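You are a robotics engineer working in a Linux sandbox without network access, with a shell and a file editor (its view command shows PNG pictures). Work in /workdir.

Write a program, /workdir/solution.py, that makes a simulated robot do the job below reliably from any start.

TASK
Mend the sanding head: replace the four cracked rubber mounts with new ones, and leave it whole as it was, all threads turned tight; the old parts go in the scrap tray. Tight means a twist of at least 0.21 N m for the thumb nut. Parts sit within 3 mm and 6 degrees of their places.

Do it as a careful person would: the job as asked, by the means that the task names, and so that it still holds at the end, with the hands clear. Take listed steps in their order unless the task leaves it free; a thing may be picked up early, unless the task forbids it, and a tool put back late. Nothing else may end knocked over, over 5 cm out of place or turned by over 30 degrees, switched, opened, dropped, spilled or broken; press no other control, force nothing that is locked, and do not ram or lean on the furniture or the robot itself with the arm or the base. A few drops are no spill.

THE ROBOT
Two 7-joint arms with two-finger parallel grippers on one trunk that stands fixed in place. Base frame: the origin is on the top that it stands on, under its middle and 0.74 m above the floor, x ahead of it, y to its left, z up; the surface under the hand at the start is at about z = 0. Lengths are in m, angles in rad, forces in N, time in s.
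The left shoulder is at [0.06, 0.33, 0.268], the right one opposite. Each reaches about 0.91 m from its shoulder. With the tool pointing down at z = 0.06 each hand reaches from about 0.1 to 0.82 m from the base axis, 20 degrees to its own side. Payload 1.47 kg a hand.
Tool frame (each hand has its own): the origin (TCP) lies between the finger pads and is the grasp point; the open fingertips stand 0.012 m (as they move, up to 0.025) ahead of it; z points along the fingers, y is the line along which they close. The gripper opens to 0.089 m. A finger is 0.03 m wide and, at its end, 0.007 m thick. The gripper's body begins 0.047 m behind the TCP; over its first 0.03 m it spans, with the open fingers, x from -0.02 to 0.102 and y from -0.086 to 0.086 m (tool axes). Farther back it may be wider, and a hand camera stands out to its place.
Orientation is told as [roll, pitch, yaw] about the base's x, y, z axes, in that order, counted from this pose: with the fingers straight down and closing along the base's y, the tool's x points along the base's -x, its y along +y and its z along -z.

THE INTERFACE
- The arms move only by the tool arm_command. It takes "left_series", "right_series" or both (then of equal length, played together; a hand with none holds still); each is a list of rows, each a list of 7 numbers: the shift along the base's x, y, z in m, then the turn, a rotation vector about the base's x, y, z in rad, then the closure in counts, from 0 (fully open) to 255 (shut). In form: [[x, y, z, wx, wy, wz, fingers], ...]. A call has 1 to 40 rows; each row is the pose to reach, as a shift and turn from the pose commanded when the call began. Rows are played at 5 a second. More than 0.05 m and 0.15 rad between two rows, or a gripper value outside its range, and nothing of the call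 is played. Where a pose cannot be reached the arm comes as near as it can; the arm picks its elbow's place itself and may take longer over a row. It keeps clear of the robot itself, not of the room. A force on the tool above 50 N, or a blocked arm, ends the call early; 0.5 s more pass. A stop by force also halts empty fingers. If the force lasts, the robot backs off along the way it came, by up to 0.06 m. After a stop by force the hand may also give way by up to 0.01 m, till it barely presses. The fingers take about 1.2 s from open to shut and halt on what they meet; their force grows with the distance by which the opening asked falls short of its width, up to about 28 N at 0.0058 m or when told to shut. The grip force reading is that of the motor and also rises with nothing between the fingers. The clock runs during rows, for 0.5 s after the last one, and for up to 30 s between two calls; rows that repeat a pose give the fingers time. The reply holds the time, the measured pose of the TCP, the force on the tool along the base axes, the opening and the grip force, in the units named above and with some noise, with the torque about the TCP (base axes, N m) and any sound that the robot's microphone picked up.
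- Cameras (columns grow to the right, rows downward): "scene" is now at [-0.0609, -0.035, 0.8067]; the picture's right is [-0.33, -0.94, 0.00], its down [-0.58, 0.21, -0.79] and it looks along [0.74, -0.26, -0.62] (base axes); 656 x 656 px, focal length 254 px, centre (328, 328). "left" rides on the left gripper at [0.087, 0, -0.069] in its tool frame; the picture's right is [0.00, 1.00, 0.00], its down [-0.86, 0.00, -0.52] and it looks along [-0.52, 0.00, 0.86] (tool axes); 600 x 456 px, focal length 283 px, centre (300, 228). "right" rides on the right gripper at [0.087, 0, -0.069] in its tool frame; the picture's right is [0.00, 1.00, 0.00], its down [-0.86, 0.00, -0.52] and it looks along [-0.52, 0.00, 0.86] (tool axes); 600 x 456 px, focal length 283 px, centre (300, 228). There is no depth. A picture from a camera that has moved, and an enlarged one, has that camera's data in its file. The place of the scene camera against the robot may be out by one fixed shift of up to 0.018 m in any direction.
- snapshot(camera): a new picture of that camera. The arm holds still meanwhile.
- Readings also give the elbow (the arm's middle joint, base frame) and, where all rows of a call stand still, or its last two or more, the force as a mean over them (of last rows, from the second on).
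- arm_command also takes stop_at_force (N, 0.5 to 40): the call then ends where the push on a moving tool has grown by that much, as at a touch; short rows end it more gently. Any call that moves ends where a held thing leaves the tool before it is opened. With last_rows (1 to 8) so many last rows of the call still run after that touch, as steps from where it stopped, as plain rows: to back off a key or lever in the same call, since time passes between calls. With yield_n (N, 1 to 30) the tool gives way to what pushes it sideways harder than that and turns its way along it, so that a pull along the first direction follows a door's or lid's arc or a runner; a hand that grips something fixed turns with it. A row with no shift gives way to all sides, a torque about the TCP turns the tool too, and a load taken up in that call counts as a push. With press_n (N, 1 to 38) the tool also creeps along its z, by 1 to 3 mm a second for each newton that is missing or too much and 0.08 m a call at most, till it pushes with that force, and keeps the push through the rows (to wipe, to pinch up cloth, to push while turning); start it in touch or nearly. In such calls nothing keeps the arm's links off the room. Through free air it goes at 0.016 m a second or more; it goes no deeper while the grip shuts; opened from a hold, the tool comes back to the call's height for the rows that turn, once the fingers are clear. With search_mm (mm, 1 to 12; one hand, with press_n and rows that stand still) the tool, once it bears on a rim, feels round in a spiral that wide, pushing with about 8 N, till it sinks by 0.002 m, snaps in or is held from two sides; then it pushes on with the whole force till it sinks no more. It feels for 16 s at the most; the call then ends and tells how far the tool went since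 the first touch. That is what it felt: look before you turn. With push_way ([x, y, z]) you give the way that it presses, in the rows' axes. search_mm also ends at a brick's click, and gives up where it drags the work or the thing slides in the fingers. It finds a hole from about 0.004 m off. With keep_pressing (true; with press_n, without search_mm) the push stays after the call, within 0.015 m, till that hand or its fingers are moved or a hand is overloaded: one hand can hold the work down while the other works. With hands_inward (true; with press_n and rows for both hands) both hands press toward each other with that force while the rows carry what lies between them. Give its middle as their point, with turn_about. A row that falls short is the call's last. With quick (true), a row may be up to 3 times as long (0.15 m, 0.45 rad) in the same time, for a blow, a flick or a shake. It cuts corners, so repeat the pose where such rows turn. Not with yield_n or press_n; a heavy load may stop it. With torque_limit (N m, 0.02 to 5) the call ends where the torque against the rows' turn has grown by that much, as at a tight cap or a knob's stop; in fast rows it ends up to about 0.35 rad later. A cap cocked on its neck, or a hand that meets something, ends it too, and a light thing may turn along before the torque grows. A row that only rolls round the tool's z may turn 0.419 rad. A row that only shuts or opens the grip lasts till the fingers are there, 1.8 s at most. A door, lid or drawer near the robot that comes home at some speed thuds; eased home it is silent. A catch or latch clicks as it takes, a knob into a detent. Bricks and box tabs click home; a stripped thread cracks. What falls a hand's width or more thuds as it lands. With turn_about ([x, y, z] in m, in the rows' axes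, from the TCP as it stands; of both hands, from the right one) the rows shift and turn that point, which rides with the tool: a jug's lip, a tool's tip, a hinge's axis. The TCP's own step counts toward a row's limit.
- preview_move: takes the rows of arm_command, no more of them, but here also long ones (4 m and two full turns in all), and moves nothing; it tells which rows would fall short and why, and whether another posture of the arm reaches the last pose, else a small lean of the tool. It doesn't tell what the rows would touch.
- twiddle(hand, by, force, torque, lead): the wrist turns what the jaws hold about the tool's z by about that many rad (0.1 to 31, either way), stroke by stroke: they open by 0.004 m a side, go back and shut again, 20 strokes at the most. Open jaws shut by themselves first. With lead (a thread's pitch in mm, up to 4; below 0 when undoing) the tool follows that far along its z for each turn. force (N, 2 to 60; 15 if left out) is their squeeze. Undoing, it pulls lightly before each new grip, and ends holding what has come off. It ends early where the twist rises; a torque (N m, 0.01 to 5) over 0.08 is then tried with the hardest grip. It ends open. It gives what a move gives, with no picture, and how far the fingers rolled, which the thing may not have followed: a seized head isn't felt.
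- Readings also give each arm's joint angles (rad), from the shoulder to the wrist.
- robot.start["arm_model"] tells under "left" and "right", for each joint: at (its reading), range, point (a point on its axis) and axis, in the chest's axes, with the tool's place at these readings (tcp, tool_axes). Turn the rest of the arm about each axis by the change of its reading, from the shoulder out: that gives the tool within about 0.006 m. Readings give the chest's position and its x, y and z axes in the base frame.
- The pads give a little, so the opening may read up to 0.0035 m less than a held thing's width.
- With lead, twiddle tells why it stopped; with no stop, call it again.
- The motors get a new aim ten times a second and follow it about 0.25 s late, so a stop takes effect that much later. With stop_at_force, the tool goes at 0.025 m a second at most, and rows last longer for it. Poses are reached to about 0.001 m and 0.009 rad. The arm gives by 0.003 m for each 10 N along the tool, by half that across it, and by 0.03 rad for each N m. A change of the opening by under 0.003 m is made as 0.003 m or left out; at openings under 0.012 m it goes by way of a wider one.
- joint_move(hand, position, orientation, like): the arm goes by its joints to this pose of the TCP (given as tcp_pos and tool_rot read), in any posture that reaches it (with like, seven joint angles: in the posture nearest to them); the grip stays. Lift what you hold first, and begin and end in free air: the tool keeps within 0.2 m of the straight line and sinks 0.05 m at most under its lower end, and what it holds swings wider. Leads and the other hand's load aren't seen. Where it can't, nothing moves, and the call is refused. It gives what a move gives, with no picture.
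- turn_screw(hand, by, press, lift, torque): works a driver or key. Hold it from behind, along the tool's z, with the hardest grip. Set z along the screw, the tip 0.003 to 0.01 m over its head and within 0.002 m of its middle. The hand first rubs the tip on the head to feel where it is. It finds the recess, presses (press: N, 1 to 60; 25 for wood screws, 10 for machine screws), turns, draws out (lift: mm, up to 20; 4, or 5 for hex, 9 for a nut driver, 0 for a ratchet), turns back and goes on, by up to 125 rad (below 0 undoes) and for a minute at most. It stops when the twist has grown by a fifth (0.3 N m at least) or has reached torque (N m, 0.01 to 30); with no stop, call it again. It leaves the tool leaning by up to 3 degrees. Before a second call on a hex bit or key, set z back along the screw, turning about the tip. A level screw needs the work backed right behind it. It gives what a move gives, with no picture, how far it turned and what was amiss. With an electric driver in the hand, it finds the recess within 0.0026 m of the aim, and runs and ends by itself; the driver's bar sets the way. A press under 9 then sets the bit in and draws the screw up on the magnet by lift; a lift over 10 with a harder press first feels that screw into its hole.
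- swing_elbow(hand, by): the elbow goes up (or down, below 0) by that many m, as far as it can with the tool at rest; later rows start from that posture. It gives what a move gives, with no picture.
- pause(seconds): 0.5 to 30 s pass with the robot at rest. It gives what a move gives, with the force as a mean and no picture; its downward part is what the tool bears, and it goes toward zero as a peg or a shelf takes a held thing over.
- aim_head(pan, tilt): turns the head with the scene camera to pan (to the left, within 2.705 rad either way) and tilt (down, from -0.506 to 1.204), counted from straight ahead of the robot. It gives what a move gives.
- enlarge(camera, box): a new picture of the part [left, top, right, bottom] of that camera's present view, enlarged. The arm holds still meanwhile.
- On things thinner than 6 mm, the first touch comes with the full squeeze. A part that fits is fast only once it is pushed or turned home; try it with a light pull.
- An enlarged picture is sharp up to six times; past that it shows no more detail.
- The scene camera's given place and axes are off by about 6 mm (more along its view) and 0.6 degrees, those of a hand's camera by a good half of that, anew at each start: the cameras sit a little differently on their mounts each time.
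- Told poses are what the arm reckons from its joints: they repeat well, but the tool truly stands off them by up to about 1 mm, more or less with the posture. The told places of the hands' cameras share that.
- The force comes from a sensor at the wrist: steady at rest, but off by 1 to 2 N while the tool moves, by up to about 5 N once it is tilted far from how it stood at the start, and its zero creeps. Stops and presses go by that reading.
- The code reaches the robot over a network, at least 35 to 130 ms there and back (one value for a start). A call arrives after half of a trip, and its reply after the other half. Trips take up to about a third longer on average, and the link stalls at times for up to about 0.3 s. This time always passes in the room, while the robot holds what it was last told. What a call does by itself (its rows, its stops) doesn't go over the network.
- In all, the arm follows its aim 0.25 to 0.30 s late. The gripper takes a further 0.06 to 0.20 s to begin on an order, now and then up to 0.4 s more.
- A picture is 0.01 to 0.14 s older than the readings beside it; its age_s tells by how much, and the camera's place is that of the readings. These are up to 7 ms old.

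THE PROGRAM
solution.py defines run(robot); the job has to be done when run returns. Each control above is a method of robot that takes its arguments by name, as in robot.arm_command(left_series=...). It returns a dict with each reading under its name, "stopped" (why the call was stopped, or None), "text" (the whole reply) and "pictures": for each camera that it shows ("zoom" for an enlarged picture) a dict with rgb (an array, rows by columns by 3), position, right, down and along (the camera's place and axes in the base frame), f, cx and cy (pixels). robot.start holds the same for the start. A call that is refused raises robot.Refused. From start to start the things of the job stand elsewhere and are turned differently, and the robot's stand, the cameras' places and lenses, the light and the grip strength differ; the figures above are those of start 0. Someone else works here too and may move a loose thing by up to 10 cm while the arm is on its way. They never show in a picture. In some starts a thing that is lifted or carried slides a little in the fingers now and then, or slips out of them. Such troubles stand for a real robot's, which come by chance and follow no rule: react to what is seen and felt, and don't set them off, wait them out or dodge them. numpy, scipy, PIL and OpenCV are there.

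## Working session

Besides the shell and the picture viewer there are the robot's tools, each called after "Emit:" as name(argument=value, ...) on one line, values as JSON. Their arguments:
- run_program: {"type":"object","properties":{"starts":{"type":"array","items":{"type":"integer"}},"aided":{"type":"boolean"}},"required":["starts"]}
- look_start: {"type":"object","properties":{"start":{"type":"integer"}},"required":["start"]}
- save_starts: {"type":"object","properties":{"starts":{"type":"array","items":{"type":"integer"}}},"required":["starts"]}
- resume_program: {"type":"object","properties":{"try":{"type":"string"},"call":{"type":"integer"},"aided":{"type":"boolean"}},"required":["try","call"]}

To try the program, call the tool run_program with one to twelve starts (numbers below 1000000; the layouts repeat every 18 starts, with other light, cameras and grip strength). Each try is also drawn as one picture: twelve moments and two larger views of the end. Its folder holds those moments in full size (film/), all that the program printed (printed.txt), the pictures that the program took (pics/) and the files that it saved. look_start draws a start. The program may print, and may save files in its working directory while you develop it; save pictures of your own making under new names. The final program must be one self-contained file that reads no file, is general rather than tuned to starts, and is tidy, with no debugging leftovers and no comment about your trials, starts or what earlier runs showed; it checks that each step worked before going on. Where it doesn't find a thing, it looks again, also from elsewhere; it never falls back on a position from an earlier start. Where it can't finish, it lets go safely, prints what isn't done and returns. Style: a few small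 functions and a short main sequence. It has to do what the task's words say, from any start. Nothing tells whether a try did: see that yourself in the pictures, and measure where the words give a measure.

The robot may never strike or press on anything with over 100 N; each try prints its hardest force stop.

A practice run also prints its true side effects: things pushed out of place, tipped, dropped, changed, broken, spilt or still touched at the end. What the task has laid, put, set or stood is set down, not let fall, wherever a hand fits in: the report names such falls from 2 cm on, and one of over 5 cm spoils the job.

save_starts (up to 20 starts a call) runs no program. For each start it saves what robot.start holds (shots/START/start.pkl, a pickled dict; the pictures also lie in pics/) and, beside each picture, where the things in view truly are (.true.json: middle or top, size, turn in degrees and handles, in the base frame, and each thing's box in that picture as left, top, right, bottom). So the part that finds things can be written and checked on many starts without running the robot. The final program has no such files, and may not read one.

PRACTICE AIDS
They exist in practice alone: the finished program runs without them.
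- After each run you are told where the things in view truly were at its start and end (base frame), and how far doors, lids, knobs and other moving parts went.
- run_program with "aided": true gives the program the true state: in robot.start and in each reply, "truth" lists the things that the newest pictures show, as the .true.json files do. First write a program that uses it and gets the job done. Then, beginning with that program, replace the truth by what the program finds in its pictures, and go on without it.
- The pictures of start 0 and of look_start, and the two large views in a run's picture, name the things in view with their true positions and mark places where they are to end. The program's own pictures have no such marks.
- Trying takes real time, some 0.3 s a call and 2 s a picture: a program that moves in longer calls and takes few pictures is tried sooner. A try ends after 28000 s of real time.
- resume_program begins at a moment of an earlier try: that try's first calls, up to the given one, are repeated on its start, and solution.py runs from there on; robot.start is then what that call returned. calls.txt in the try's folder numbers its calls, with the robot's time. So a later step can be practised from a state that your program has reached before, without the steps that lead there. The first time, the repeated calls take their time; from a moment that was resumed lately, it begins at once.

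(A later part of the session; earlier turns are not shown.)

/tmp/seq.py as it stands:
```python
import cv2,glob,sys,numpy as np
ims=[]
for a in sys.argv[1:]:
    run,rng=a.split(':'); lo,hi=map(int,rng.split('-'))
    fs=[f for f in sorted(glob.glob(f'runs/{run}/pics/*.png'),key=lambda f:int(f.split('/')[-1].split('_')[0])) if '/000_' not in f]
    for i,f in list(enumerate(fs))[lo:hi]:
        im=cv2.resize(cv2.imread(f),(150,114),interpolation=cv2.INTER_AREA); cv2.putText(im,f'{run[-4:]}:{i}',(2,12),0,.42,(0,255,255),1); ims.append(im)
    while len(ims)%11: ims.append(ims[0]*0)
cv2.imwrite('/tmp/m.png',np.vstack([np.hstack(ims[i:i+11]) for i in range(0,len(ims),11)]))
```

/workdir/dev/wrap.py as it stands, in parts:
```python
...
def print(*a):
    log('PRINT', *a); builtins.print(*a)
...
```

View /tmp/m.png

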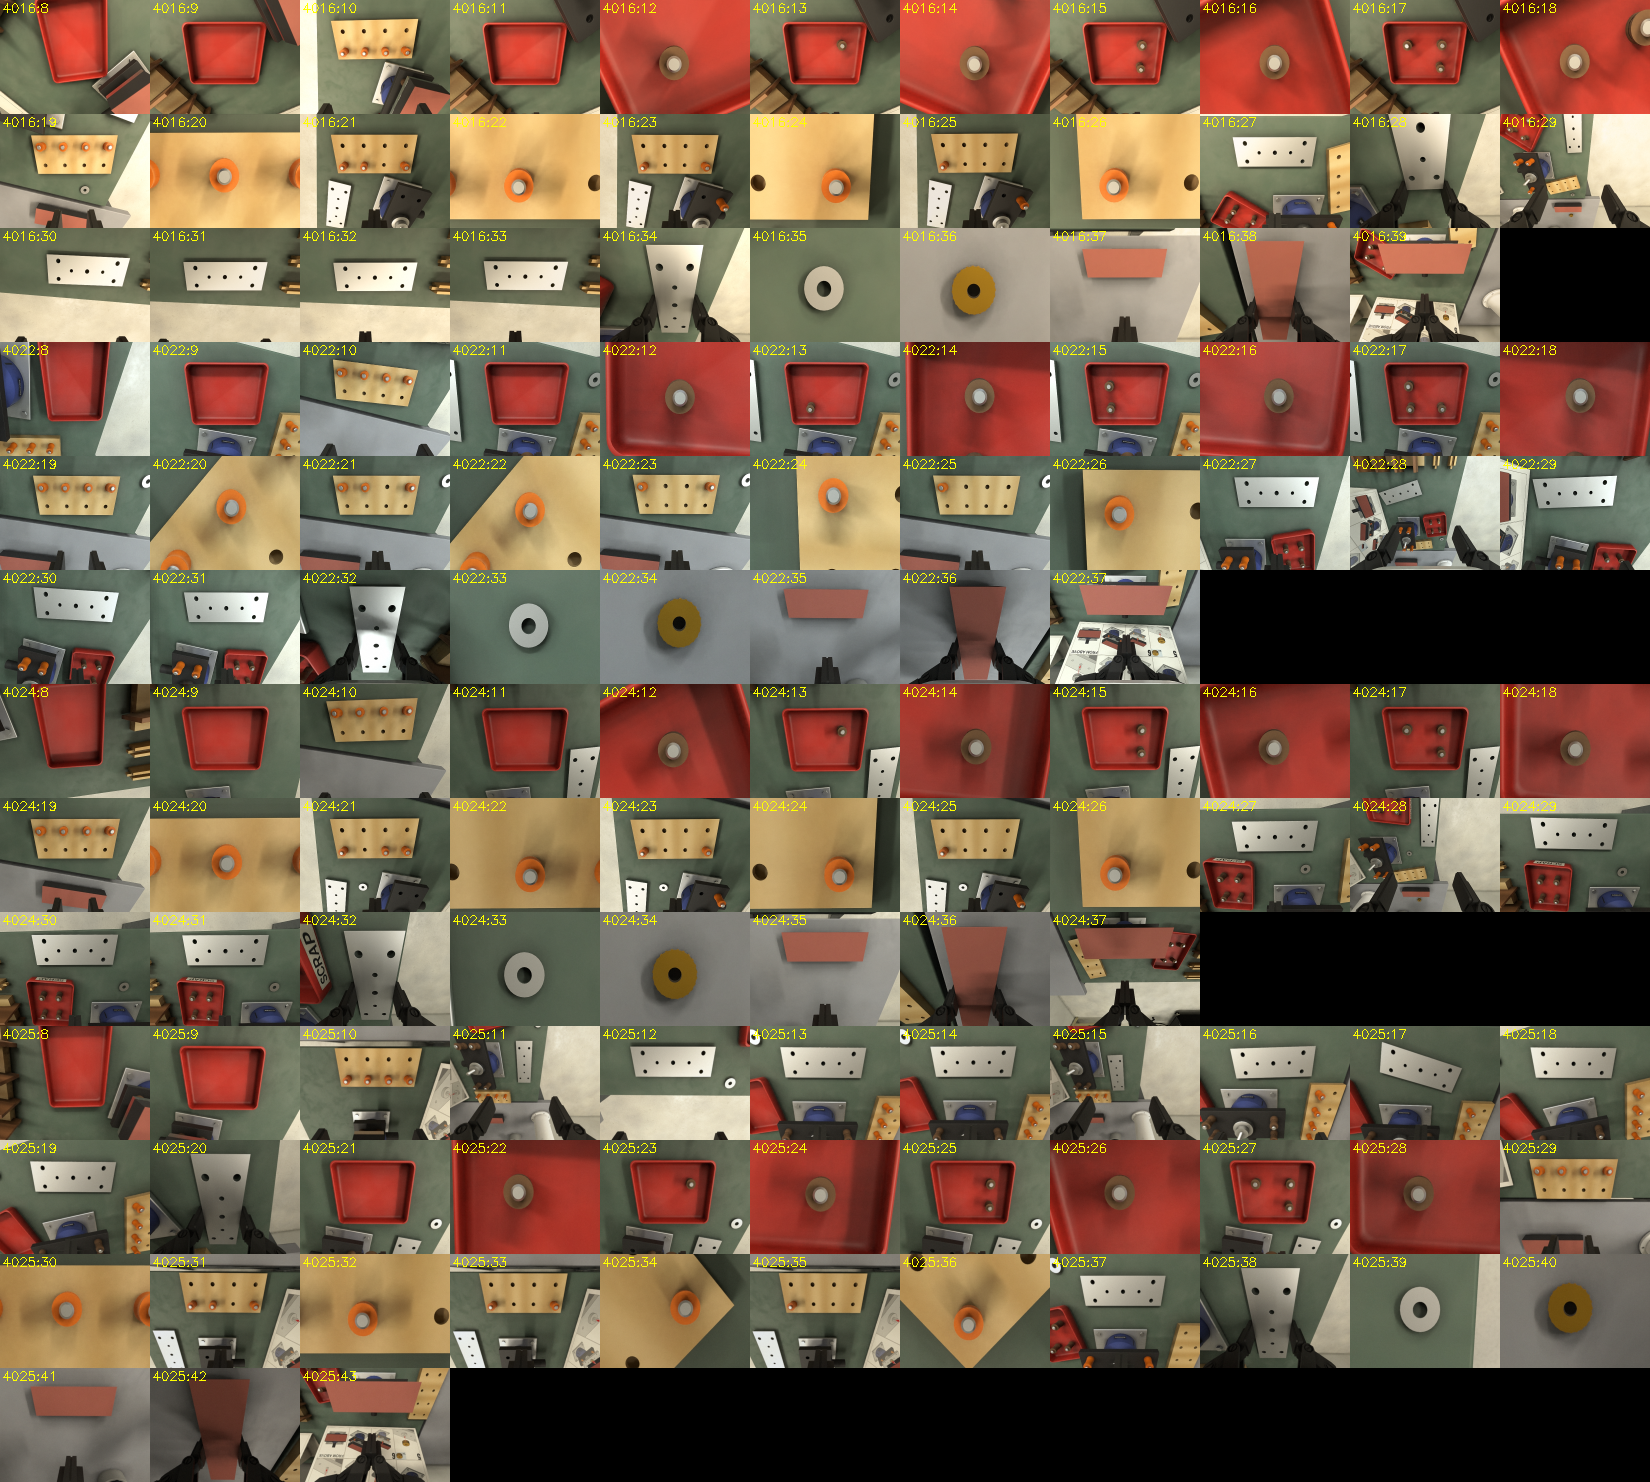

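View /tmp/ends.png

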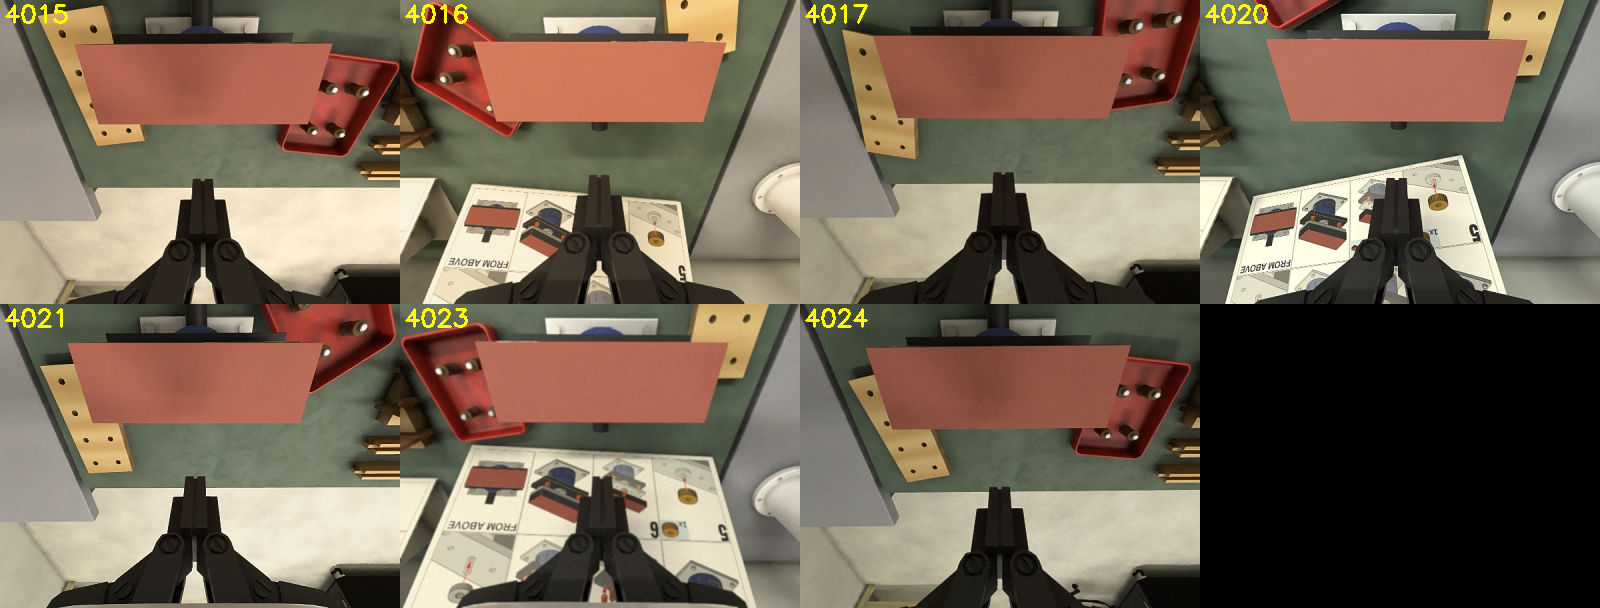

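```bash
cd /workdir && python3 - <<'P'
import re
for s,picks in (('4014',(12,34,40)),('4016',(29,)),('4022',(28,)),('4024',(28,)),('4025',(11,15))):
    L=[l.split() for l in open(f'runs/060_start{s}/calls.txt')]
    idx=[i for i,l in enumerate(L) if l[-1] in('snapshot','enlarge')]
    for k in picks:
        a=max(idx[k-1],idx[k]-22)
        print(s,k,'calls',L[idx[k-1]][0],'->',L[idx[k]][0],':',' '.join(f"{L[i][-1][:3]}{float(L[i][1])-float(L[i-1][1]):.1f}" for i in range(a,idx[k]+1)))
P
python3 - <<'P'
import cv2,glob,numpy as np
ims=[]
for s,ks in (('4024',(27,29)),('4022',(27,30)),('4014',(33,36)),('4016',(27,28)),('4025',(14,16)),('4020',(27,)),('4021',(27,))):
    fs=[f for f in sorted(glob.glob(f'/workdir/runs/060_start{s}/pics/*.png'),key=lambda f:int(f.split('/')[-1].split('_')[0])) if '/000_' not in f]
    for k in ks:
        im=cv2.resize(cv2.imread(fs[k]),(380,289),interpolation=cv2.INTER_AREA); cv2.putText(im,f'{s}:{k}',(4,22),0,.7,(0,255,255),2); ims.append(im)
cv2.imwrite('/tmp/m.png',np.vstack([np.hstack(ims[i:i+4]) for i in range(0,12,4)]))
P
```

```text
4014 12 calls 38 -> 114 : arm0.8 arm3.5 arm1.4 arm3.8 arm1.0 arm1.6 arm1.0 arm1.4 arm3.4 arm1.4 arm2.3 arm2.2 arm1.9 arm1.4 arm1.6 arm0.8 arm2.0 arm1.6 arm1.0 arm1.2 arm0.8 pau1.1 enl0.1
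4014 34 calls 336 -> 347 : enl0.1 arm3.1 arm1.8 arm6.4 arm2.3 arm1.1 arm0.8 arm1.8 arm1.2 arm0.8 pau1.1 enl0.1
4014 40 calls 374 -> 382 : sna0.1 arm1.5 arm1.8 arm1.8 arm1.0 arm1.2 arm0.8 pau1.1 enl0.0
4016 29 calls 366 -> 372 : sna0.0 arm1.3 arm2.7 arm2.1 arm0.8 pau1.1 enl0.1
4022 28 calls 299 -> 310 : enl0.0 arm3.1 arm1.8 arm6.3 arm2.2 arm2.0 arm2.1 arm2.0 arm1.1 arm3.0 pau1.0 enl0.1
4024 28 calls 364 -> 375 : enl0.0 arm3.1 arm1.8 arm6.4 arm2.5 arm1.6 arm0.9 arm1.7 arm1.3 arm0.8 pau1.1 enl0.1
4025 11 calls 35 -> 114 : arm1.5 arm3.9 arm1.1 arm1.3 arm1.1 arm1.4 arm2.1 arm1.4 arm2.3 arm2.5 arm2.0 arm1.4 arm1.7 arm0.8 arm1.7 arm1.5 arm2.0 arm1.8 arm1.9 arm1.2 arm0.9 pau1.1 enl0.2
4025 15 calls 131 -> 142 : enl0.1 arm3.2 arm1.9 arm6.5 arm2.2 arm1.3 arm0.8 arm2.0 arm1.3 arm0.9 pau1.2 enl0.1
```

View /tmp/m.png

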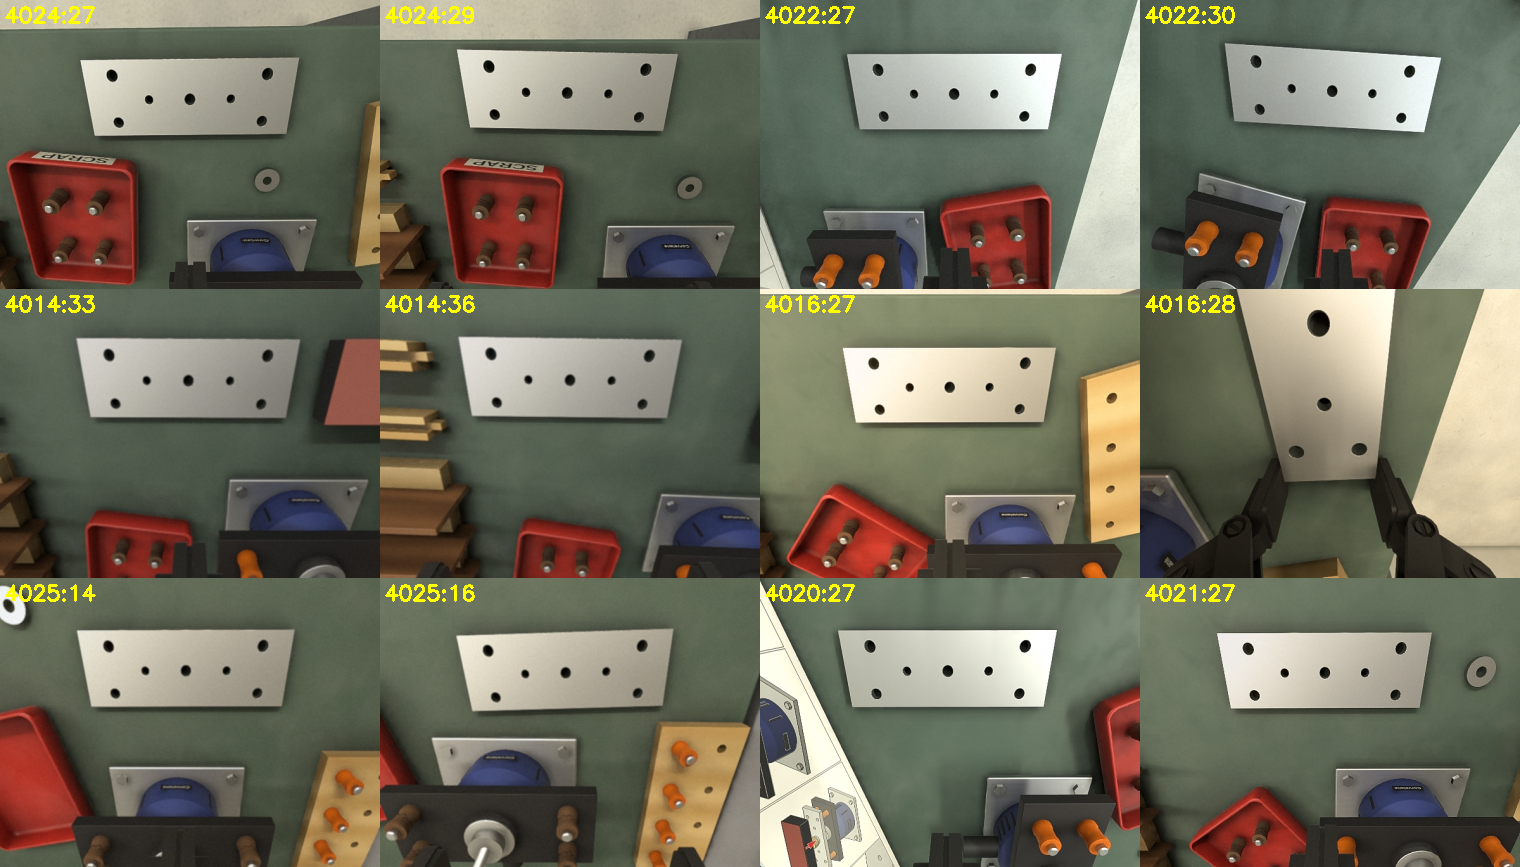

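```bash
cd /workdir && python3 /tmp/seq.py 060_start4020:11-27 060_start4021:11-27 && cp /tmp/m.png /tmp/trays.png; cmp dev/main.py solution.py && echo same
```

```text
same
```

View /tmp/trays.png

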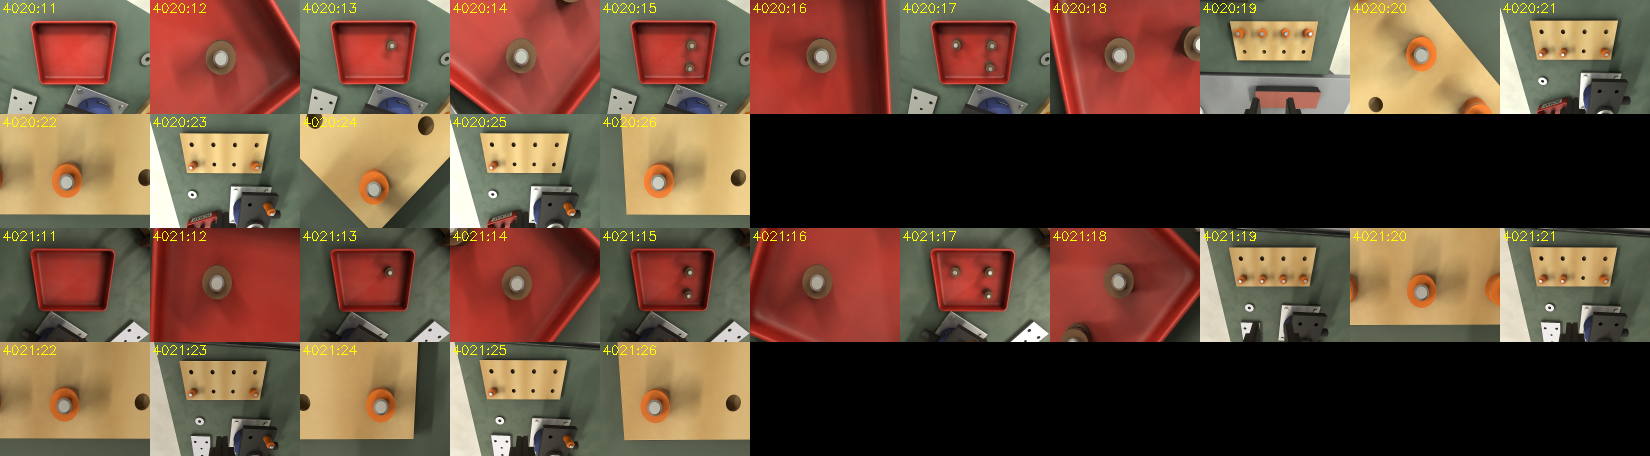

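Emit:
run_program(starts=[4026,4027,4028,4029,4030,4031,7003,7008,7010,7014,7015,7019], aided=false)

```text
start 4026: the program ran to its end; ended at 1359 s after 720 calls; force stops 0; side effects: none; picture: runs/061_start4026/film.png
truly, at the start (base frame, m): new rubber mount middle [0.477, 0.208, 0.028], turned 36.0 degrees; new rubber mount middle [0.45, 0.244, 0.028], turned 36.0 degrees; new rubber mount middle [0.424, 0.28, 0.028], turned 36.0 degrees; new rubber mount middle [0.397, 0.317, 0.028], turned 36.0 degrees; pad plate middle [0.484, 0.435, 0.109], turned 45.0 degrees; sanding pad middle [0.484, 0.435, 0.124], turned 45.0 degrees; cracked rubber mount middle [0.453, 0.378, 0.092], turned 45.0 degrees; cracked rubber mount middle [0.428, 0.404, 0.092], turned 45.0 degrees; cracked rubber mount middle [0.515, 0.492, 0.092], turned 45.0 degrees; scrap tray top [0.639, 0.505, 0.004], turned 32.0 degrees; leaflet middle [0.295, 0.709, 0.133], turned 42.0 degrees; spares block middle [0.421, 0.25, 0.008], turned 36.0 degrees; leaflet middle [-0.006, 0.459, 0.811], turned 45.0 degrees
truly, at the end (base frame, m): new rubber mount middle [0.476, 0.264, 0.008], turned -171.0 degrees; new rubber mount middle [0.515, 0.491, 0.092], turned 45.0 degrees; new rubber mount middle [0.428, 0.404, 0.092], turned -135.0 degrees; new rubber mount middle [0.397, 0.316, 0.028], turned 36.0 degrees; pad plate middle [0.58, 0.305, 0.005], turned 45.0 degrees; thick washer middle [0.369, 0.134, 0.003], turned -45.0 degrees; thumb nut middle [0.317, 0.08, 0.006], turned 142.0 degrees; sanding pad middle [0.505, 0.613, 0.017], turned 45.0 degrees; cracked rubber mount middle [0.671, 0.49, 0.022], turned 113.0 degrees; cracked rubber mount middle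 [0.638, 0.541, 0.022], turned 30.0 degrees; cracked rubber mount middle [0.638, 0.469, 0.022], turned 120.0 degrees; cracked rubber mount middle [0.605, 0.52, 0.022], turned 120.0 degrees; scrap tray top [0.639, 0.506, 0.004], turned 32.0 degrees; spares block middle [0.421, 0.25, 0.008], turned 36.0 degrees; scrap tray middle [0.639, 0.506, 0.015], turned 32.0 degrees
Stopped: the new mount is not in the fingers. Not done: fit new mounts, put together, check and withdraw

start 4027: the program ran to its end; ended at 1079 s after 440 calls; force stops 0; side effects: none; picture: runs/061_start4027/film.png
truly, at the start (base frame, m): new rubber mount middle [0.331, -0.321, 0.028], turned -50.0 degrees; new rubber mount middle [0.366, -0.292, 0.028], turned -50.0 degrees; new rubber mount middle [0.4, -0.263, 0.028], turned -50.0 degrees; new rubber mount middle [0.434, -0.233, 0.028], turned -50.0 degrees; pad plate middle [0.47, -0.378, 0.109], turned -45.0 degrees; sanding pad middle [0.47, -0.378, 0.124], turned -45.0 degrees; cracked rubber mount middle [0.414, -0.347, 0.092], turned -45.0 degrees; cracked rubber mount middle [0.501, -0.435, 0.092], turned -45.0 degrees; scrap tray top [0.569, -0.496, 0.004], turned 114.0 degrees; leaflet middle [0.683, -0.211, 0.133], turned -56.0 degrees; spares block middle [0.37, -0.262, 0.008], turned -50.0 degrees; scrap tray middle [0.569, -0.496, 0.015], turned 114.0 degrees
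truly, at the end (base frame, m): new rubber mount middle [0.502, -0.435, 0.092], turned 37.0 degrees; new rubber mount middle [0.527, -0.409, 0.092], turned -90.0 degrees; new rubber mount middle [0.413, -0.347, 0.092], turned 45.0 degrees; pad plate middle [0.47, -0.379, 0.109], turned -45.0 degrees; sanding pad middle [0.47, -0.379, 0.124], turned -45.0 degrees; cracked rubber mount middle [0.588, -0.466, 0.022], turned 30.0 degrees; cracked rubber mount middle [0.534, -0.49, 0.022], turned 150.0 degrees; cracked rubber mount middle [0.605, -0.502, 0.022], turned -165.0 degrees; cracked rubber mount middle [0.549, -0.527, 0.022], turned 90.0 degrees; scrap tray top [0.569, -0.496, 0.004], turned 114.0 degrees; scrap tray middle [0.569, -0.496, 0.015], turned 114.0 degrees; walnut panel middle [0.661, -0.647, 0.047], turned -45.0 degrees; leaflet middle [0.683, -0.211, 0.133], turned -56.0 degrees; walnut panel middle [0.696, -0.612, 0.047], turned -45.0 degrees; cross bar middle [0.624, -0.699, 0.015], turned -45.0 degrees; cross bar middle [0.587, -0.735, 0.015], turned -45.0 degrees

start 4028: the program ran to its end; ended at 1207 s after 550 calls; force stops 0; side effects: none; picture: runs/061_start4028/film.png
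truly, at the start (base frame, m): new rubber mount middle [0.503, 0.212, 0.028], turned 36.0 degrees; new rubber mount middle [0.476, 0.248, 0.028], turned 36.0 degrees; new rubber mount middle [0.449, 0.284, 0.028], turned 36.0 degrees; new rubber mount middle [0.423, 0.32, 0.028], turned 36.0 degrees; pad plate middle [0.484, 0.435, 0.109], turned 45.0 degrees; sanding pad middle [0.484, 0.435, 0.124], turned 45.0 degrees; cracked rubber mount middle [0.453, 0.378, 0.092], turned 45.0 degrees; cracked rubber mount middle [0.428, 0.404, 0.092], turned 45.0 degrees; cracked rubber mount middle [0.541, 0.466, 0.092], turned 45.0 degrees; cracked rubber mount middle [0.515, 0.492, 0.092], turned 45.0 degrees; scrap tray top [0.627, 0.558, 0.004], turned 46.0 degrees; leaflet middle [0.336, 0.638, 0.133], turned 48.0 degrees; spares block middle [0.447, 0.254, 0.008], turned 36.0 degrees
truly, at the end (base frame, m): sanding pad middle [0.485, 0.435, 0.124], turned 45.0 degrees; cracked rubber mount middle [0.591, 0.564, 0.022], turned -15.0 degrees; cracked rubber mount middle [0.634, 0.524, 0.022], turned -135.0 degrees; cracked rubber mount middle [0.619, 0.593, 0.022], turned -135.0 degrees; cracked rubber mount middle [0.663, 0.552, 0.022], turned -135.0 degrees; scrap tray top [0.627, 0.558, 0.004], turned 46.0 degrees; scrap tray middle [0.627, 0.558, 0.015], turned 46.0 degrees; walnut panel middle [0.682, 0.697, 0.047], turned 45.0 degrees; panel rack middle [0.7, 0.679, 0.012], turned 45.0 degrees; walnut panel middle [0.647, 0.732, 0.047], turned 45.0 degrees; spares block middle [0.447, 0.254, 0.008], turned 36.0 degrees; leaflet middle [0.336, 0.638, 0.133], turned 48.0 degrees

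start 4029: the program ran to its end; ended at 1348 s after 636 calls; force stops 0; side effects: none; picture: runs/061_start4029/film.png
truly, at the start (base frame, m): new rubber mount middle [0.541, 0.259, 0.028], turned 67.0 degrees; new rubber mount middle [0.5, 0.276, 0.028], turned 67.0 degrees; new rubber mount middle [0.458, 0.294, 0.028], turned 67.0 degrees; new rubber mount middle [0.417, 0.311, 0.028], turned 67.0 degrees; pad plate middle [0.484, 0.435, 0.109], turned 45.0 degrees; sanding pad middle [0.484, 0.435, 0.124], turned 45.0 degrees; scrap tray top [0.667, 0.485, 0.004], turned -42.0 degrees; leaflet middle [0.369, 0.593, 0.133], turned 41.0 degrees; spares block middle [0.471, 0.266, 0.008], turned 67.0 degrees; scrap tray middle [0.667, 0.485, 0.015], turned -42.0 degrees; walnut panel middle [0.682, 0.697, 0.047], turned 45.0 degrees
truly, at the end (base frame, m): pad plate middle [0.485, 0.435, 0.109], turned 44.0 degrees; sanding pad middle [0.485, 0.435, 0.124], turned 44.0 degrees; cracked rubber mount middle [0.672, 0.521, 0.022], turned 45.0 degrees; scrap tray middle [0.667, 0.485, 0.015], turned -42.0 degrees; walnut panel middle [0.682, 0.697, 0.047], turned 45.0 degrees; panel rack middle [0.7, 0.679, 0.012], turned 45.0 degrees; spares block middle [0.471, 0.266, 0.008], turned 67.0 degrees; leaflet middle [0.369, 0.593, 0.133], turned 41.0 degrees; walnut panel middle [0.647, 0.732, 0.047], turned 45.0 degrees

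start 4030: the program ran to its end; ended at 1148 s after 469 calls; force stops 0; side effects: none; picture: runs/061_start4030/film.png
truly, at the start (base frame, m): new rubber mount middle [0.359, -0.329, 0.028], turned -65.0 degrees; new rubber mount middle [0.4, -0.31, 0.028], turned -65.0 degrees; new rubber mount middle [0.441, -0.291, 0.028], turned -65.0 degrees; new rubber mount middle [0.481, -0.272, 0.028], turned -65.0 degrees; pad plate middle [0.506, -0.414, 0.109], turned -45.0 degrees; sanding pad middle [0.506, -0.414, 0.124], turned -45.0 degrees; cracked rubber mount middle [0.449, -0.383, 0.092], turned -45.0 degrees; cracked rubber mount middle [0.537, -0.47, 0.092], turned -45.0 degrees; scrap tray top [0.58, -0.565, 0.004], turned -63.0 degrees; leaflet middle [0.693, -0.237, 0.133], turned -39.0 degrees; scrap tray middle [0.58, -0.565, 0.015], turned -63.0 degrees; spares block middle [0.412, -0.282, 0.008], turned -65.0 degrees
truly, at the end (base frame, m): new rubber mount middle [0.537, -0.47, 0.092], turned 30.0 degrees; new rubber mount middle [0.475, -0.357, 0.092], turned 165.0 degrees; new rubber mount middle [0.562, -0.445, 0.092], turned -90.0 degrees; new rubber mount middle [0.449, -0.383, 0.092], turned 15.0 degrees; pad plate middle [0.506, -0.414, 0.109], turned -45.0 degrees; sanding pad middle [0.506, -0.414, 0.124], turned -45.0 degrees; cracked rubber mount middle [0.562, -0.596, 0.022], turned 137.0 degrees; cracked rubber mount middle [0.616, -0.569, 0.022], turned -165.0 degrees; cracked rubber mount middle [0.544, -0.56, 0.022], turned 150.0 degrees; cracked rubber mount middle [0.597, -0.533, 0.022], turned 30.0 degrees; scrap tray top [0.58, -0.565, 0.004], turned -63.0 degrees; scrap tray middle [0.58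, -0.565, 0.015], turned -63.0 degrees; walnut panel middle [0.696, -0.682, 0.047], turned -45.0 degrees; walnut panel middle [0.732, -0.647, 0.047], turned -45.0 degrees; cross bar middle [0.659, -0.734, 0.015], turned -45.0 degrees; cross bar middle [0.622, -0.771, 0.015], turned -45.0 degrees

start 4031: the program ran to its end; ended at 1075 s after 434 calls; force stops 0; side effects: none; picture: runs/061_start4031/film.png
truly, at the start (base frame, m): new rubber mount middle [0.342, -0.409, 0.028], turned -29.0 degrees; new rubber mount middle [0.364, -0.369, 0.028], turned -29.0 degrees; new rubber mount middle [0.386, -0.33, 0.028], turned -29.0 degrees; new rubber mount middle [0.407, -0.291, 0.028], turned -29.0 degrees; pad plate middle [0.506, -0.414, 0.109], turned -45.0 degrees; sanding pad middle [0.506, -0.414, 0.124], turned -45.0 degrees; cracked rubber mount middle [0.449, -0.383, 0.092], turned -45.0 degrees; cracked rubber mount middle [0.537, -0.47, 0.092], turned -45.0 degrees; scrap tray top [0.571, -0.571, 0.004], turned 29.0 degrees; spares block middle [0.357, -0.34, 0.008], turned -29.0 degrees; scrap tray middle [0.571, -0.571, 0.015], turned 29.0 degrees; leaflet middle [0.733, -0.256, 0.133], turned -34.0 degrees
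truly, at the end (base frame, m): new rubber mount middle [0.449, -0.383, 0.092], turned -44.0 degrees; new rubber mount middle [0.536, -0.47, 0.092], turned 59.0 degrees; pad plate middle [0.506, -0.414, 0.109], turned -45.0 degrees; sanding pad middle [0.506, -0.414, 0.124], turned -45.0 degrees; cracked rubber mount middle [0.539, -0.554, 0.022], turned -60.0 degrees; cracked rubber mount middle [0.568, -0.606, 0.022], turned -60.0 degrees; cracked rubber mount middle [0.574, -0.535, 0.022], turned 30.0 degrees; cracked rubber mount middle [0.602, -0.587, 0.022], turned -60.0 degrees; scrap tray top [0.572, -0.571, 0.004], turned 29.0 degrees; scrap tray middle [0.572, -0.571, 0.015], turned 29.0 degrees; walnut panel middle [0.696, -0.682, 0.047], turned -45.0 degrees; walnut panel middle [0.732, -0.647, 0.047], turned -45.0 degrees; cross bar middle [0.659, -0.734, 0.015], turned -45.0 degrees; cross bar middle [0.622, -0.771, 0.015], turned -45.0 degrees; walnut panel middle [0.767, -0.612, 0.047], turned -45.0 degrees; panel rack middle [0.75, -0.629, 0.012], turned -45.0 degrees

start 7003: the program ran to its end; ended at 1166 s after 531 calls; force stops 0; side effects: none; picture: runs/061_start7003/film.png
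truly, at the start (base frame, m): new rubber mount middle [0.467, 0.289, 0.028], turned 52.0 degrees; new rubber mount middle [0.432, 0.317, 0.028], turned 52.0 degrees; new rubber mount middle [0.396, 0.345, 0.028], turned 52.0 degrees; new rubber mount middle [0.361, 0.372, 0.028], turned 52.0 degrees; pad plate middle [0.484, 0.435, 0.109], turned 45.0 degrees; sanding pad middle [0.484, 0.435, 0.124], turned 45.0 degrees; cracked rubber mount middle [0.453, 0.378, 0.092], turned 45.0 degrees; cracked rubber mount middle [0.428, 0.404, 0.092], turned 45.0 degrees; cracked rubber mount middle [0.541, 0.466, 0.092], turned 45.0 degrees; cracked rubber mount middle [0.515, 0.492, 0.092], turned 45.0 degrees; scrap tray top [0.656, 0.525, 0.004], turned 38.0 degrees; leaflet middle [0.371, 0.578, 0.133], turned 46.0 degrees; spares block middle [0.401, 0.315, 0.008], turned 52.0 degrees; scrap tray middle [0.656, 0.525, 0.015], turned 38.0 degrees
truly, at the end (base frame, m): pad plate middle [0.484, 0.434, 0.109], turned 45.0 degrees; sanding pad middle [0.484, 0.434, 0.124], turned 45.0 degrees; cracked rubber mount middle [0.622, 0.537, 0.022], turned 135.0 degrees; cracked rubber mount middle [0.658, 0.49, 0.022], turned 120.0 degrees; cracked rubber mount middle [0.653, 0.562, 0.022], turned -15.0 degrees; cracked rubber mount middle [0.69, 0.514, 0.022], turned -30.0 degrees; scrap tray top [0.656, 0.525, 0.004], turned 38.0 degrees; scrap tray middle [0.656, 0.525, 0.015], turned 38.0 degrees; walnut panel middle [0.753, 0.626, 0.047], turned 45.0 degrees; walnut panel middle [0.718, 0.661, 0.047], turned 45.0 degrees; cross bar middle [0.805, 0.588, 0.015], turned 45.0 degrees; cross bar middle [0.841, 0.552, 0.015], turned 45.0 degrees; panel rack middle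 [0.7, 0.679, 0.012], turned 45.0 degrees; leaflet middle [0.371, 0.578, 0.133], turned 46.0 degrees; walnut panel middle [0.647, 0.732, 0.047], turned 45.0 degrees; spares block middle [0.402, 0.315, 0.008], turned 52.0 degrees

start 7008: the program ran to its end; ended at 1174 s after 526 calls; force stops 0; side effects: none; picture: runs/061_start7008/film.png
truly, at the start (base frame, m): new rubber mount middle [0.495, 0.246, 0.028], turned 46.0 degrees; new rubber mount middle [0.463, 0.277, 0.028], turned 46.0 degrees; new rubber mount middle [0.43, 0.308, 0.028], turned 46.0 degrees; new rubber mount middle [0.398, 0.339, 0.028], turned 46.0 degrees; pad plate middle [0.484, 0.435, 0.109], turned 45.0 degrees; sanding pad middle [0.484, 0.435, 0.124], turned 45.0 degrees; cracked rubber mount middle [0.453, 0.378, 0.092], turned 45.0 degrees; cracked rubber mount middle [0.428, 0.404, 0.092], turned 45.0 degrees; cracked rubber mount middle [0.541, 0.466, 0.092], turned 45.0 degrees; scrap tray top [0.634, 0.426, 0.004], turned -22.0 degrees; spares block middle [0.433, 0.278, 0.008], turned 46.0 degrees; leaflet middle [0.327, 0.689, 0.133], turned 59.0 degrees; scrap tray middle [0.634, 0.426, 0.015], turned -22.0 degrees
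truly, at the end (base frame, m): sanding pad middle [0.484, 0.435, 0.124], turned 45.0 degrees; scrap tray middle [0.635, 0.426, 0.015], turned -22.0 degrees; walnut panel middle [0.682, 0.697, 0.047], turned 45.0 degrees; panel rack middle [0.7, 0.679, 0.012], turned 45.0 degrees; walnut panel middle [0.647, 0.732, 0.047], turned 45.0 degrees; spares block middle [0.433, 0.278, 0.008], turned 46.0 degrees; leaflet middle [0.327, 0.689, 0.133], turned 59.0 degrees

start 7010: the program ran to its end; ended at 1099 s after 461 calls; force stops 0; side effects: none; picture: runs/061_start7010/film.png
truly, at the start (base frame, m): new rubber mount middle [0.378, -0.437, 0.028], turned -36.0 degrees; new rubber mount middle [0.404, -0.401, 0.028], turned -36.0 degrees; new rubber mount middle [0.431, -0.364, 0.028], turned -36.0 degrees; new rubber mount middle [0.457, -0.328, 0.028], turned -36.0 degrees; pad plate middle [0.541, -0.449, 0.109], turned -45.0 degrees; sanding pad middle [0.541, -0.449, 0.124], turned -45.0 degrees; cracked rubber mount middle [0.484, -0.418, 0.092], turned -45.0 degrees; cracked rubber mount middle [0.572, -0.506, 0.092], turned -45.0 degrees; scrap tray top [0.46, -0.563, 0.004], turned -124.0 degrees; scrap tray middle [0.46, -0.563, 0.015], turned -124.0 degrees; spares block middle [0.401, -0.371, 0.008], turned -36.0 degrees; leaflet middle [0.699, -0.292, 0.133], turned -48.0 degrees
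truly, at the end (base frame, m): new rubber mount middle [0.572, -0.506, 0.092], turned -44.0 degrees; new rubber mount middle [0.484, -0.418, 0.092], turned 60.0 degrees; pad plate middle [0.54, -0.449, 0.109], turned -45.0 degrees; sanding pad middle [0.54, -0.449, 0.124], turned -45.0 degrees; cracked rubber mount middle [0.424, -0.563, 0.022], turned -30.0 degrees; cracked rubber mount middle [0.474, -0.596, 0.022], turned -30.0 degrees; cracked rubber mount middle [0.446, -0.529, 0.022], turned -30.0 degrees; cracked rubber mount middle [0.497, -0.564, 0.022], turned -30.0 degrees; scrap tray top [0.46, -0.563, 0.004], turned -124.0 degrees; scrap tray middle [0.46, -0.563, 0.015], turned -124.0 degrees; walnut panel middle [0.732, -0.718, 0.047], turned -45.0 degrees; walnut panel middle [0.767, -0.682, 0.047], turned -45.0 degrees; cross bar middle [0.694, -0.769, 0.015], turned -45.0 degrees; cross bar middle [0.658, -0.806, 0.015], turned -45.0 degrees; walnut panel middle [0.803, -0.647, 0.047], turned -45.0 degrees; panel rack middle [0.785, -0.665, 0.012], turned -45.0 degrees

start 7014: the program ran to its end; ended at 1152 s after 523 calls; force stops 0; side effects: none; picture: runs/061_start7014/film.png
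truly, at the start (base frame, m): new rubber mount middle [0.477, 0.208, 0.028], turned 36.0 degrees; new rubber mount middle [0.45, 0.244, 0.028], turned 36.0 degrees; new rubber mount middle [0.424, 0.28, 0.028], turned 36.0 degrees; new rubber mount middle [0.397, 0.317, 0.028], turned 36.0 degrees; pad plate middle [0.484, 0.435, 0.109], turned 45.0 degrees; sanding pad middle [0.484, 0.435, 0.124], turned 45.0 degrees; cracked rubber mount middle [0.453, 0.378, 0.092], turned 45.0 degrees; cracked rubber mount middle [0.428, 0.404, 0.092], turned 45.0 degrees; cracked rubber mount middle [0.515, 0.492, 0.092], turned 45.0 degrees; scrap tray top [0.639, 0.505, 0.004], turned 32.0 degrees; leaflet middle [0.295, 0.709, 0.133], turned 42.0 degrees; spares block middle [0.421, 0.25, 0.008], turned 36.0 degrees; leaflet middle [-0.006, 0.459, 0.811], turned 45.0 degrees
truly, at the end (base frame, m): sanding pad middle [0.484, 0.435, 0.124], turned 45.0 degrees; cracked rubber mount middle [0.673, 0.491, 0.022], turned -150.0 degrees; cracked rubber mount middle [0.64, 0.542, 0.022], turned -15.0 degrees; cracked rubber mount middle [0.639, 0.47, 0.022], turned -120.0 degrees; cracked rubber mount middle [0.607, 0.521, 0.022], turned 120.0 degrees; scrap tray middle [0.639, 0.506, 0.015], turned 32.0 degrees; walnut panel middle [0.753, 0.626, 0.047], turned 45.0 degrees; cross bar middle [0.805, 0.588, 0.015], turned 45.0 degrees; cross bar middle [0.841, 0.552, 0.015], turned 45.0 degrees; panel rack middle [0.7, 0.679, 0.012], turned 45.0 degrees; spares block middle [0.421, 0.25, 0.008], turned 36.0 degrees

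start 7015: the program ran to its end; ended at 1078 s after 442 calls; force stops 0; side effects: none; picture: runs/061_start7015/film.png
truly, at the start (base frame, m): new rubber mount middle [0.331, -0.321, 0.028], turned -50.0 degrees; new rubber mount middle [0.366, -0.292, 0.028], turned -50.0 degrees; new rubber mount middle [0.4, -0.263, 0.028], turned -50.0 degrees; new rubber mount middle [0.434, -0.233, 0.028], turned -50.0 degrees; pad plate middle [0.47, -0.378, 0.109], turned -45.0 degrees; sanding pad middle [0.47, -0.378, 0.124], turned -45.0 degrees; cracked rubber mount middle [0.414, -0.347, 0.092], turned -45.0 degrees; cracked rubber mount middle [0.439, -0.322, 0.092], turned -45.0 degrees; cracked rubber mount middle [0.501, -0.435, 0.092], turned -45.0 degrees; cracked rubber mount middle [0.527, -0.409, 0.092], turned -45.0 degrees; scrap tray top [0.569, -0.496, 0.004], turned 114.0 degrees; scrap tray middle [0.569, -0.496, 0.015], turned 114.0 degrees; spares block middle [0.37, -0.262, 0.008], turned -50.0 degrees; leaflet middle [0.494, 0.112, 0.811], turned -45.0 degrees; walnut panel middle [0.661, -0.647, 0.047], turned -45.0 degrees; leaflet middle [0.683, -0.211, 0.133], turned -56.0 degrees
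truly, at the end (base frame, m): new rubber mount middle [0.501, -0.435, 0.092], turned 45.0 degrees; new rubber mount middle [0.44, -0.322, 0.092], turned 180.0 degrees; new rubber mount middle [0.526, -0.41, 0.092], turned -90.0 degrees; new rubber mount middle [0.414, -0.347, 0.092], turned 45.0 degrees; pad plate middle [0.471, -0.378, 0.109], turned -45.0 degrees; sanding pad middle [0.471, -0.378, 0.124], turned -45.0 degrees; cracked rubber mount middle [0.589, -0.466, 0.022], turned 30.0 degrees; cracked rubber mount middle [0.535, -0.489, 0.022], turned 136.0 degrees; cracked rubber mount middle [0.605, -0.503, 0.022], turned -165.0 degrees; cracked rubber mount middle [0.55, -0.526, 0.022], turned 120.0 degrees; scrap tray top [0.569, -0.496, 0.004], turned 114.0 degrees; scrap tray middle [0.569, -0.496, 0.015], turned 114.0 degrees; walnut panel middle [0.661, -0.647, 0.047], turned -45.0 degrees; walnut panel middle [0.696, -0.612, 0.047], turned -45.0 degrees; cross bar middle [0.624, -0.699, 0.015], turned -45.0 degrees; cross bar middle [0.587, -0.735, 0.015], turned -45.0 degrees

start 7019: the program ran to its end; ended at 1133 s after 462 calls; force stops 0; side effects: none; picture: runs/061_start7019/film.png
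truly, at the start (base frame, m): new rubber mount middle [0.342, -0.409, 0.028], turned -29.0 degrees; new rubber mount middle [0.364, -0.369, 0.028], turned -29.0 degrees; new rubber mount middle [0.386, -0.33, 0.028], turned -29.0 degrees; new rubber mount middle [0.407, -0.291, 0.028], turned -29.0 degrees; pad plate middle [0.506, -0.414, 0.109], turned -45.0 degrees; sanding pad middle [0.506, -0.414, 0.124], turned -45.0 degrees; cracked rubber mount middle [0.449, -0.383, 0.092], turned -45.0 degrees; cracked rubber mount middle [0.474, -0.357, 0.092], turned -45.0 degrees; cracked rubber mount middle [0.537, -0.47, 0.092], turned -45.0 degrees; scrap tray top [0.571, -0.571, 0.004], turned 29.0 degrees; spares block middle [0.357, -0.34, 0.008], turned -29.0 degrees; scrap tray middle [0.571, -0.571, 0.015], turned 29.0 degrees
truly, at the end (base frame, m): new rubber mount middle [0.448, -0.383, 0.092], turned -45.0 degrees; new rubber mount middle [0.562, -0.444, 0.092], turned -30.0 degrees; new rubber mount middle [0.474, -0.357, 0.092], turned -75.0 degrees; new rubber mount middle [0.537, -0.471, 0.092], turned 60.0 degrees; pad plate middle [0.506, -0.413, 0.109], turned -45.0 degrees; sanding pad middle [0.506, -0.413, 0.124], turned -44.0 degrees; cracked rubber mount middle [0.539, -0.554, 0.022], turned -60.0 degrees; cracked rubber mount middle [0.569, -0.605, 0.022], turned -60.0 degrees; cracked rubber mount middle [0.575, -0.535, 0.022], turned 30.0 degrees; cracked rubber mount middle [0.603, -0.586, 0.022], turned -60.0 degrees; scrap tray top [0.572, -0.571, 0.004], turned 29.0 degrees; scrap tray middle [0.572, -0.571, 0.015], turned 29.0 degrees; walnut panel middle [0.696, -0.682, 0.047], turned -45.0 degrees; walnut panel middle [0.732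, -0.647, 0.047], turned -45.0 degrees; cross bar middle [0.659, -0.734, 0.015], turned -45.0 degrees; cross bar middle [0.622, -0.771, 0.015], turned -45.0 degrees
```

```bash
cd /workdir; cmp solution.py dev/main.py && echo same; wc -l solution.py; ls -d */ ; cat /tmp/ends.py; cat /tmp/last.py; cat /tmp/seq.py
```

```text
same
1061 solution.py
dev/
pics/
runs/
shots/
start0/
import cv2,glob,sys,numpy as np
ims=[]
for d in sorted(glob.glob(f'runs/{sys.argv[1]}_*')):
    im=cv2.imread(d+'/film.png')[600:,697:1223]; im=cv2.resize(im,(440,335),interpolation=cv2.INTER_AREA)
    cv2.putText(im,d[-4:],(4,22),0,.8,(255,255,255),2); ims.append(im)
while len(ims)%4: ims.append(ims[0]*0)
cv2.imwrite('/tmp/ends.png',np.vstack([np.hstack(ims[i:i+4]) for i in range(0,len(ims),4)]))
import cv2,glob,sys,numpy as np
ims=[]
for s in sys.argv[2:]:
    d=f'runs/{sys.argv[1]}_start{s}'
    fs=[f for f in sorted(glob.glob(d+'/pics/*.png'),key=lambda f:int(f.split('/')[-1].split('_')[0])) if '/000_' not in f]
    im=cv2.resize(cv2.imread(fs[-1]),(400,304),interpolation=cv2.INTER_AREA); cv2.putText(im,s,(4,22),0,.8,(0,255,255),2); ims.append(im)
while len(ims)%4: ims.append(ims[0]*0)
cv2.imwrite('/tmp/ends.png',np.vstack([np.hstack(ims[i:i+4]) for i in range(0,len(ims),4)]))
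import cv2,glob,sys,numpy as np
ims=[]
for a in sys.argv[1:]:
    run,rng=a.split(':'); lo,hi=map(int,rng.split('-'))
    fs=[f for f in sorted(glob.glob(f'runs/{run}/pics/*.png'),key=lambda f:int(f.split('/')[-1].split('_')[0])) if '/000_' not in f]
    for i,f in list(enumerate(fs))[lo:hi]:
        im=cv2.resize(cv2.imread(f),(150,114),interpolation=cv2.INTER_AREA); cv2.putText(im,f'{run[-4:]}:{i}',(2,12),0,.42,(0,255,255),1); ims.append(im)
    while len(ims)%11: ims.append(ims[0]*0)
cv2.imwrite('/tmp/m.png',np.vstack([np.hstack(ims[i:i+11]) for i in range(0,len(ims),11)]))
```

```bash
cd /workdir; python3 /tmp/ends.py 061; ls -la /tmp/ends.png
```

```text
-rw-r--r-- 1 agent agent 2238338 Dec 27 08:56 /tmp/ends.png
```

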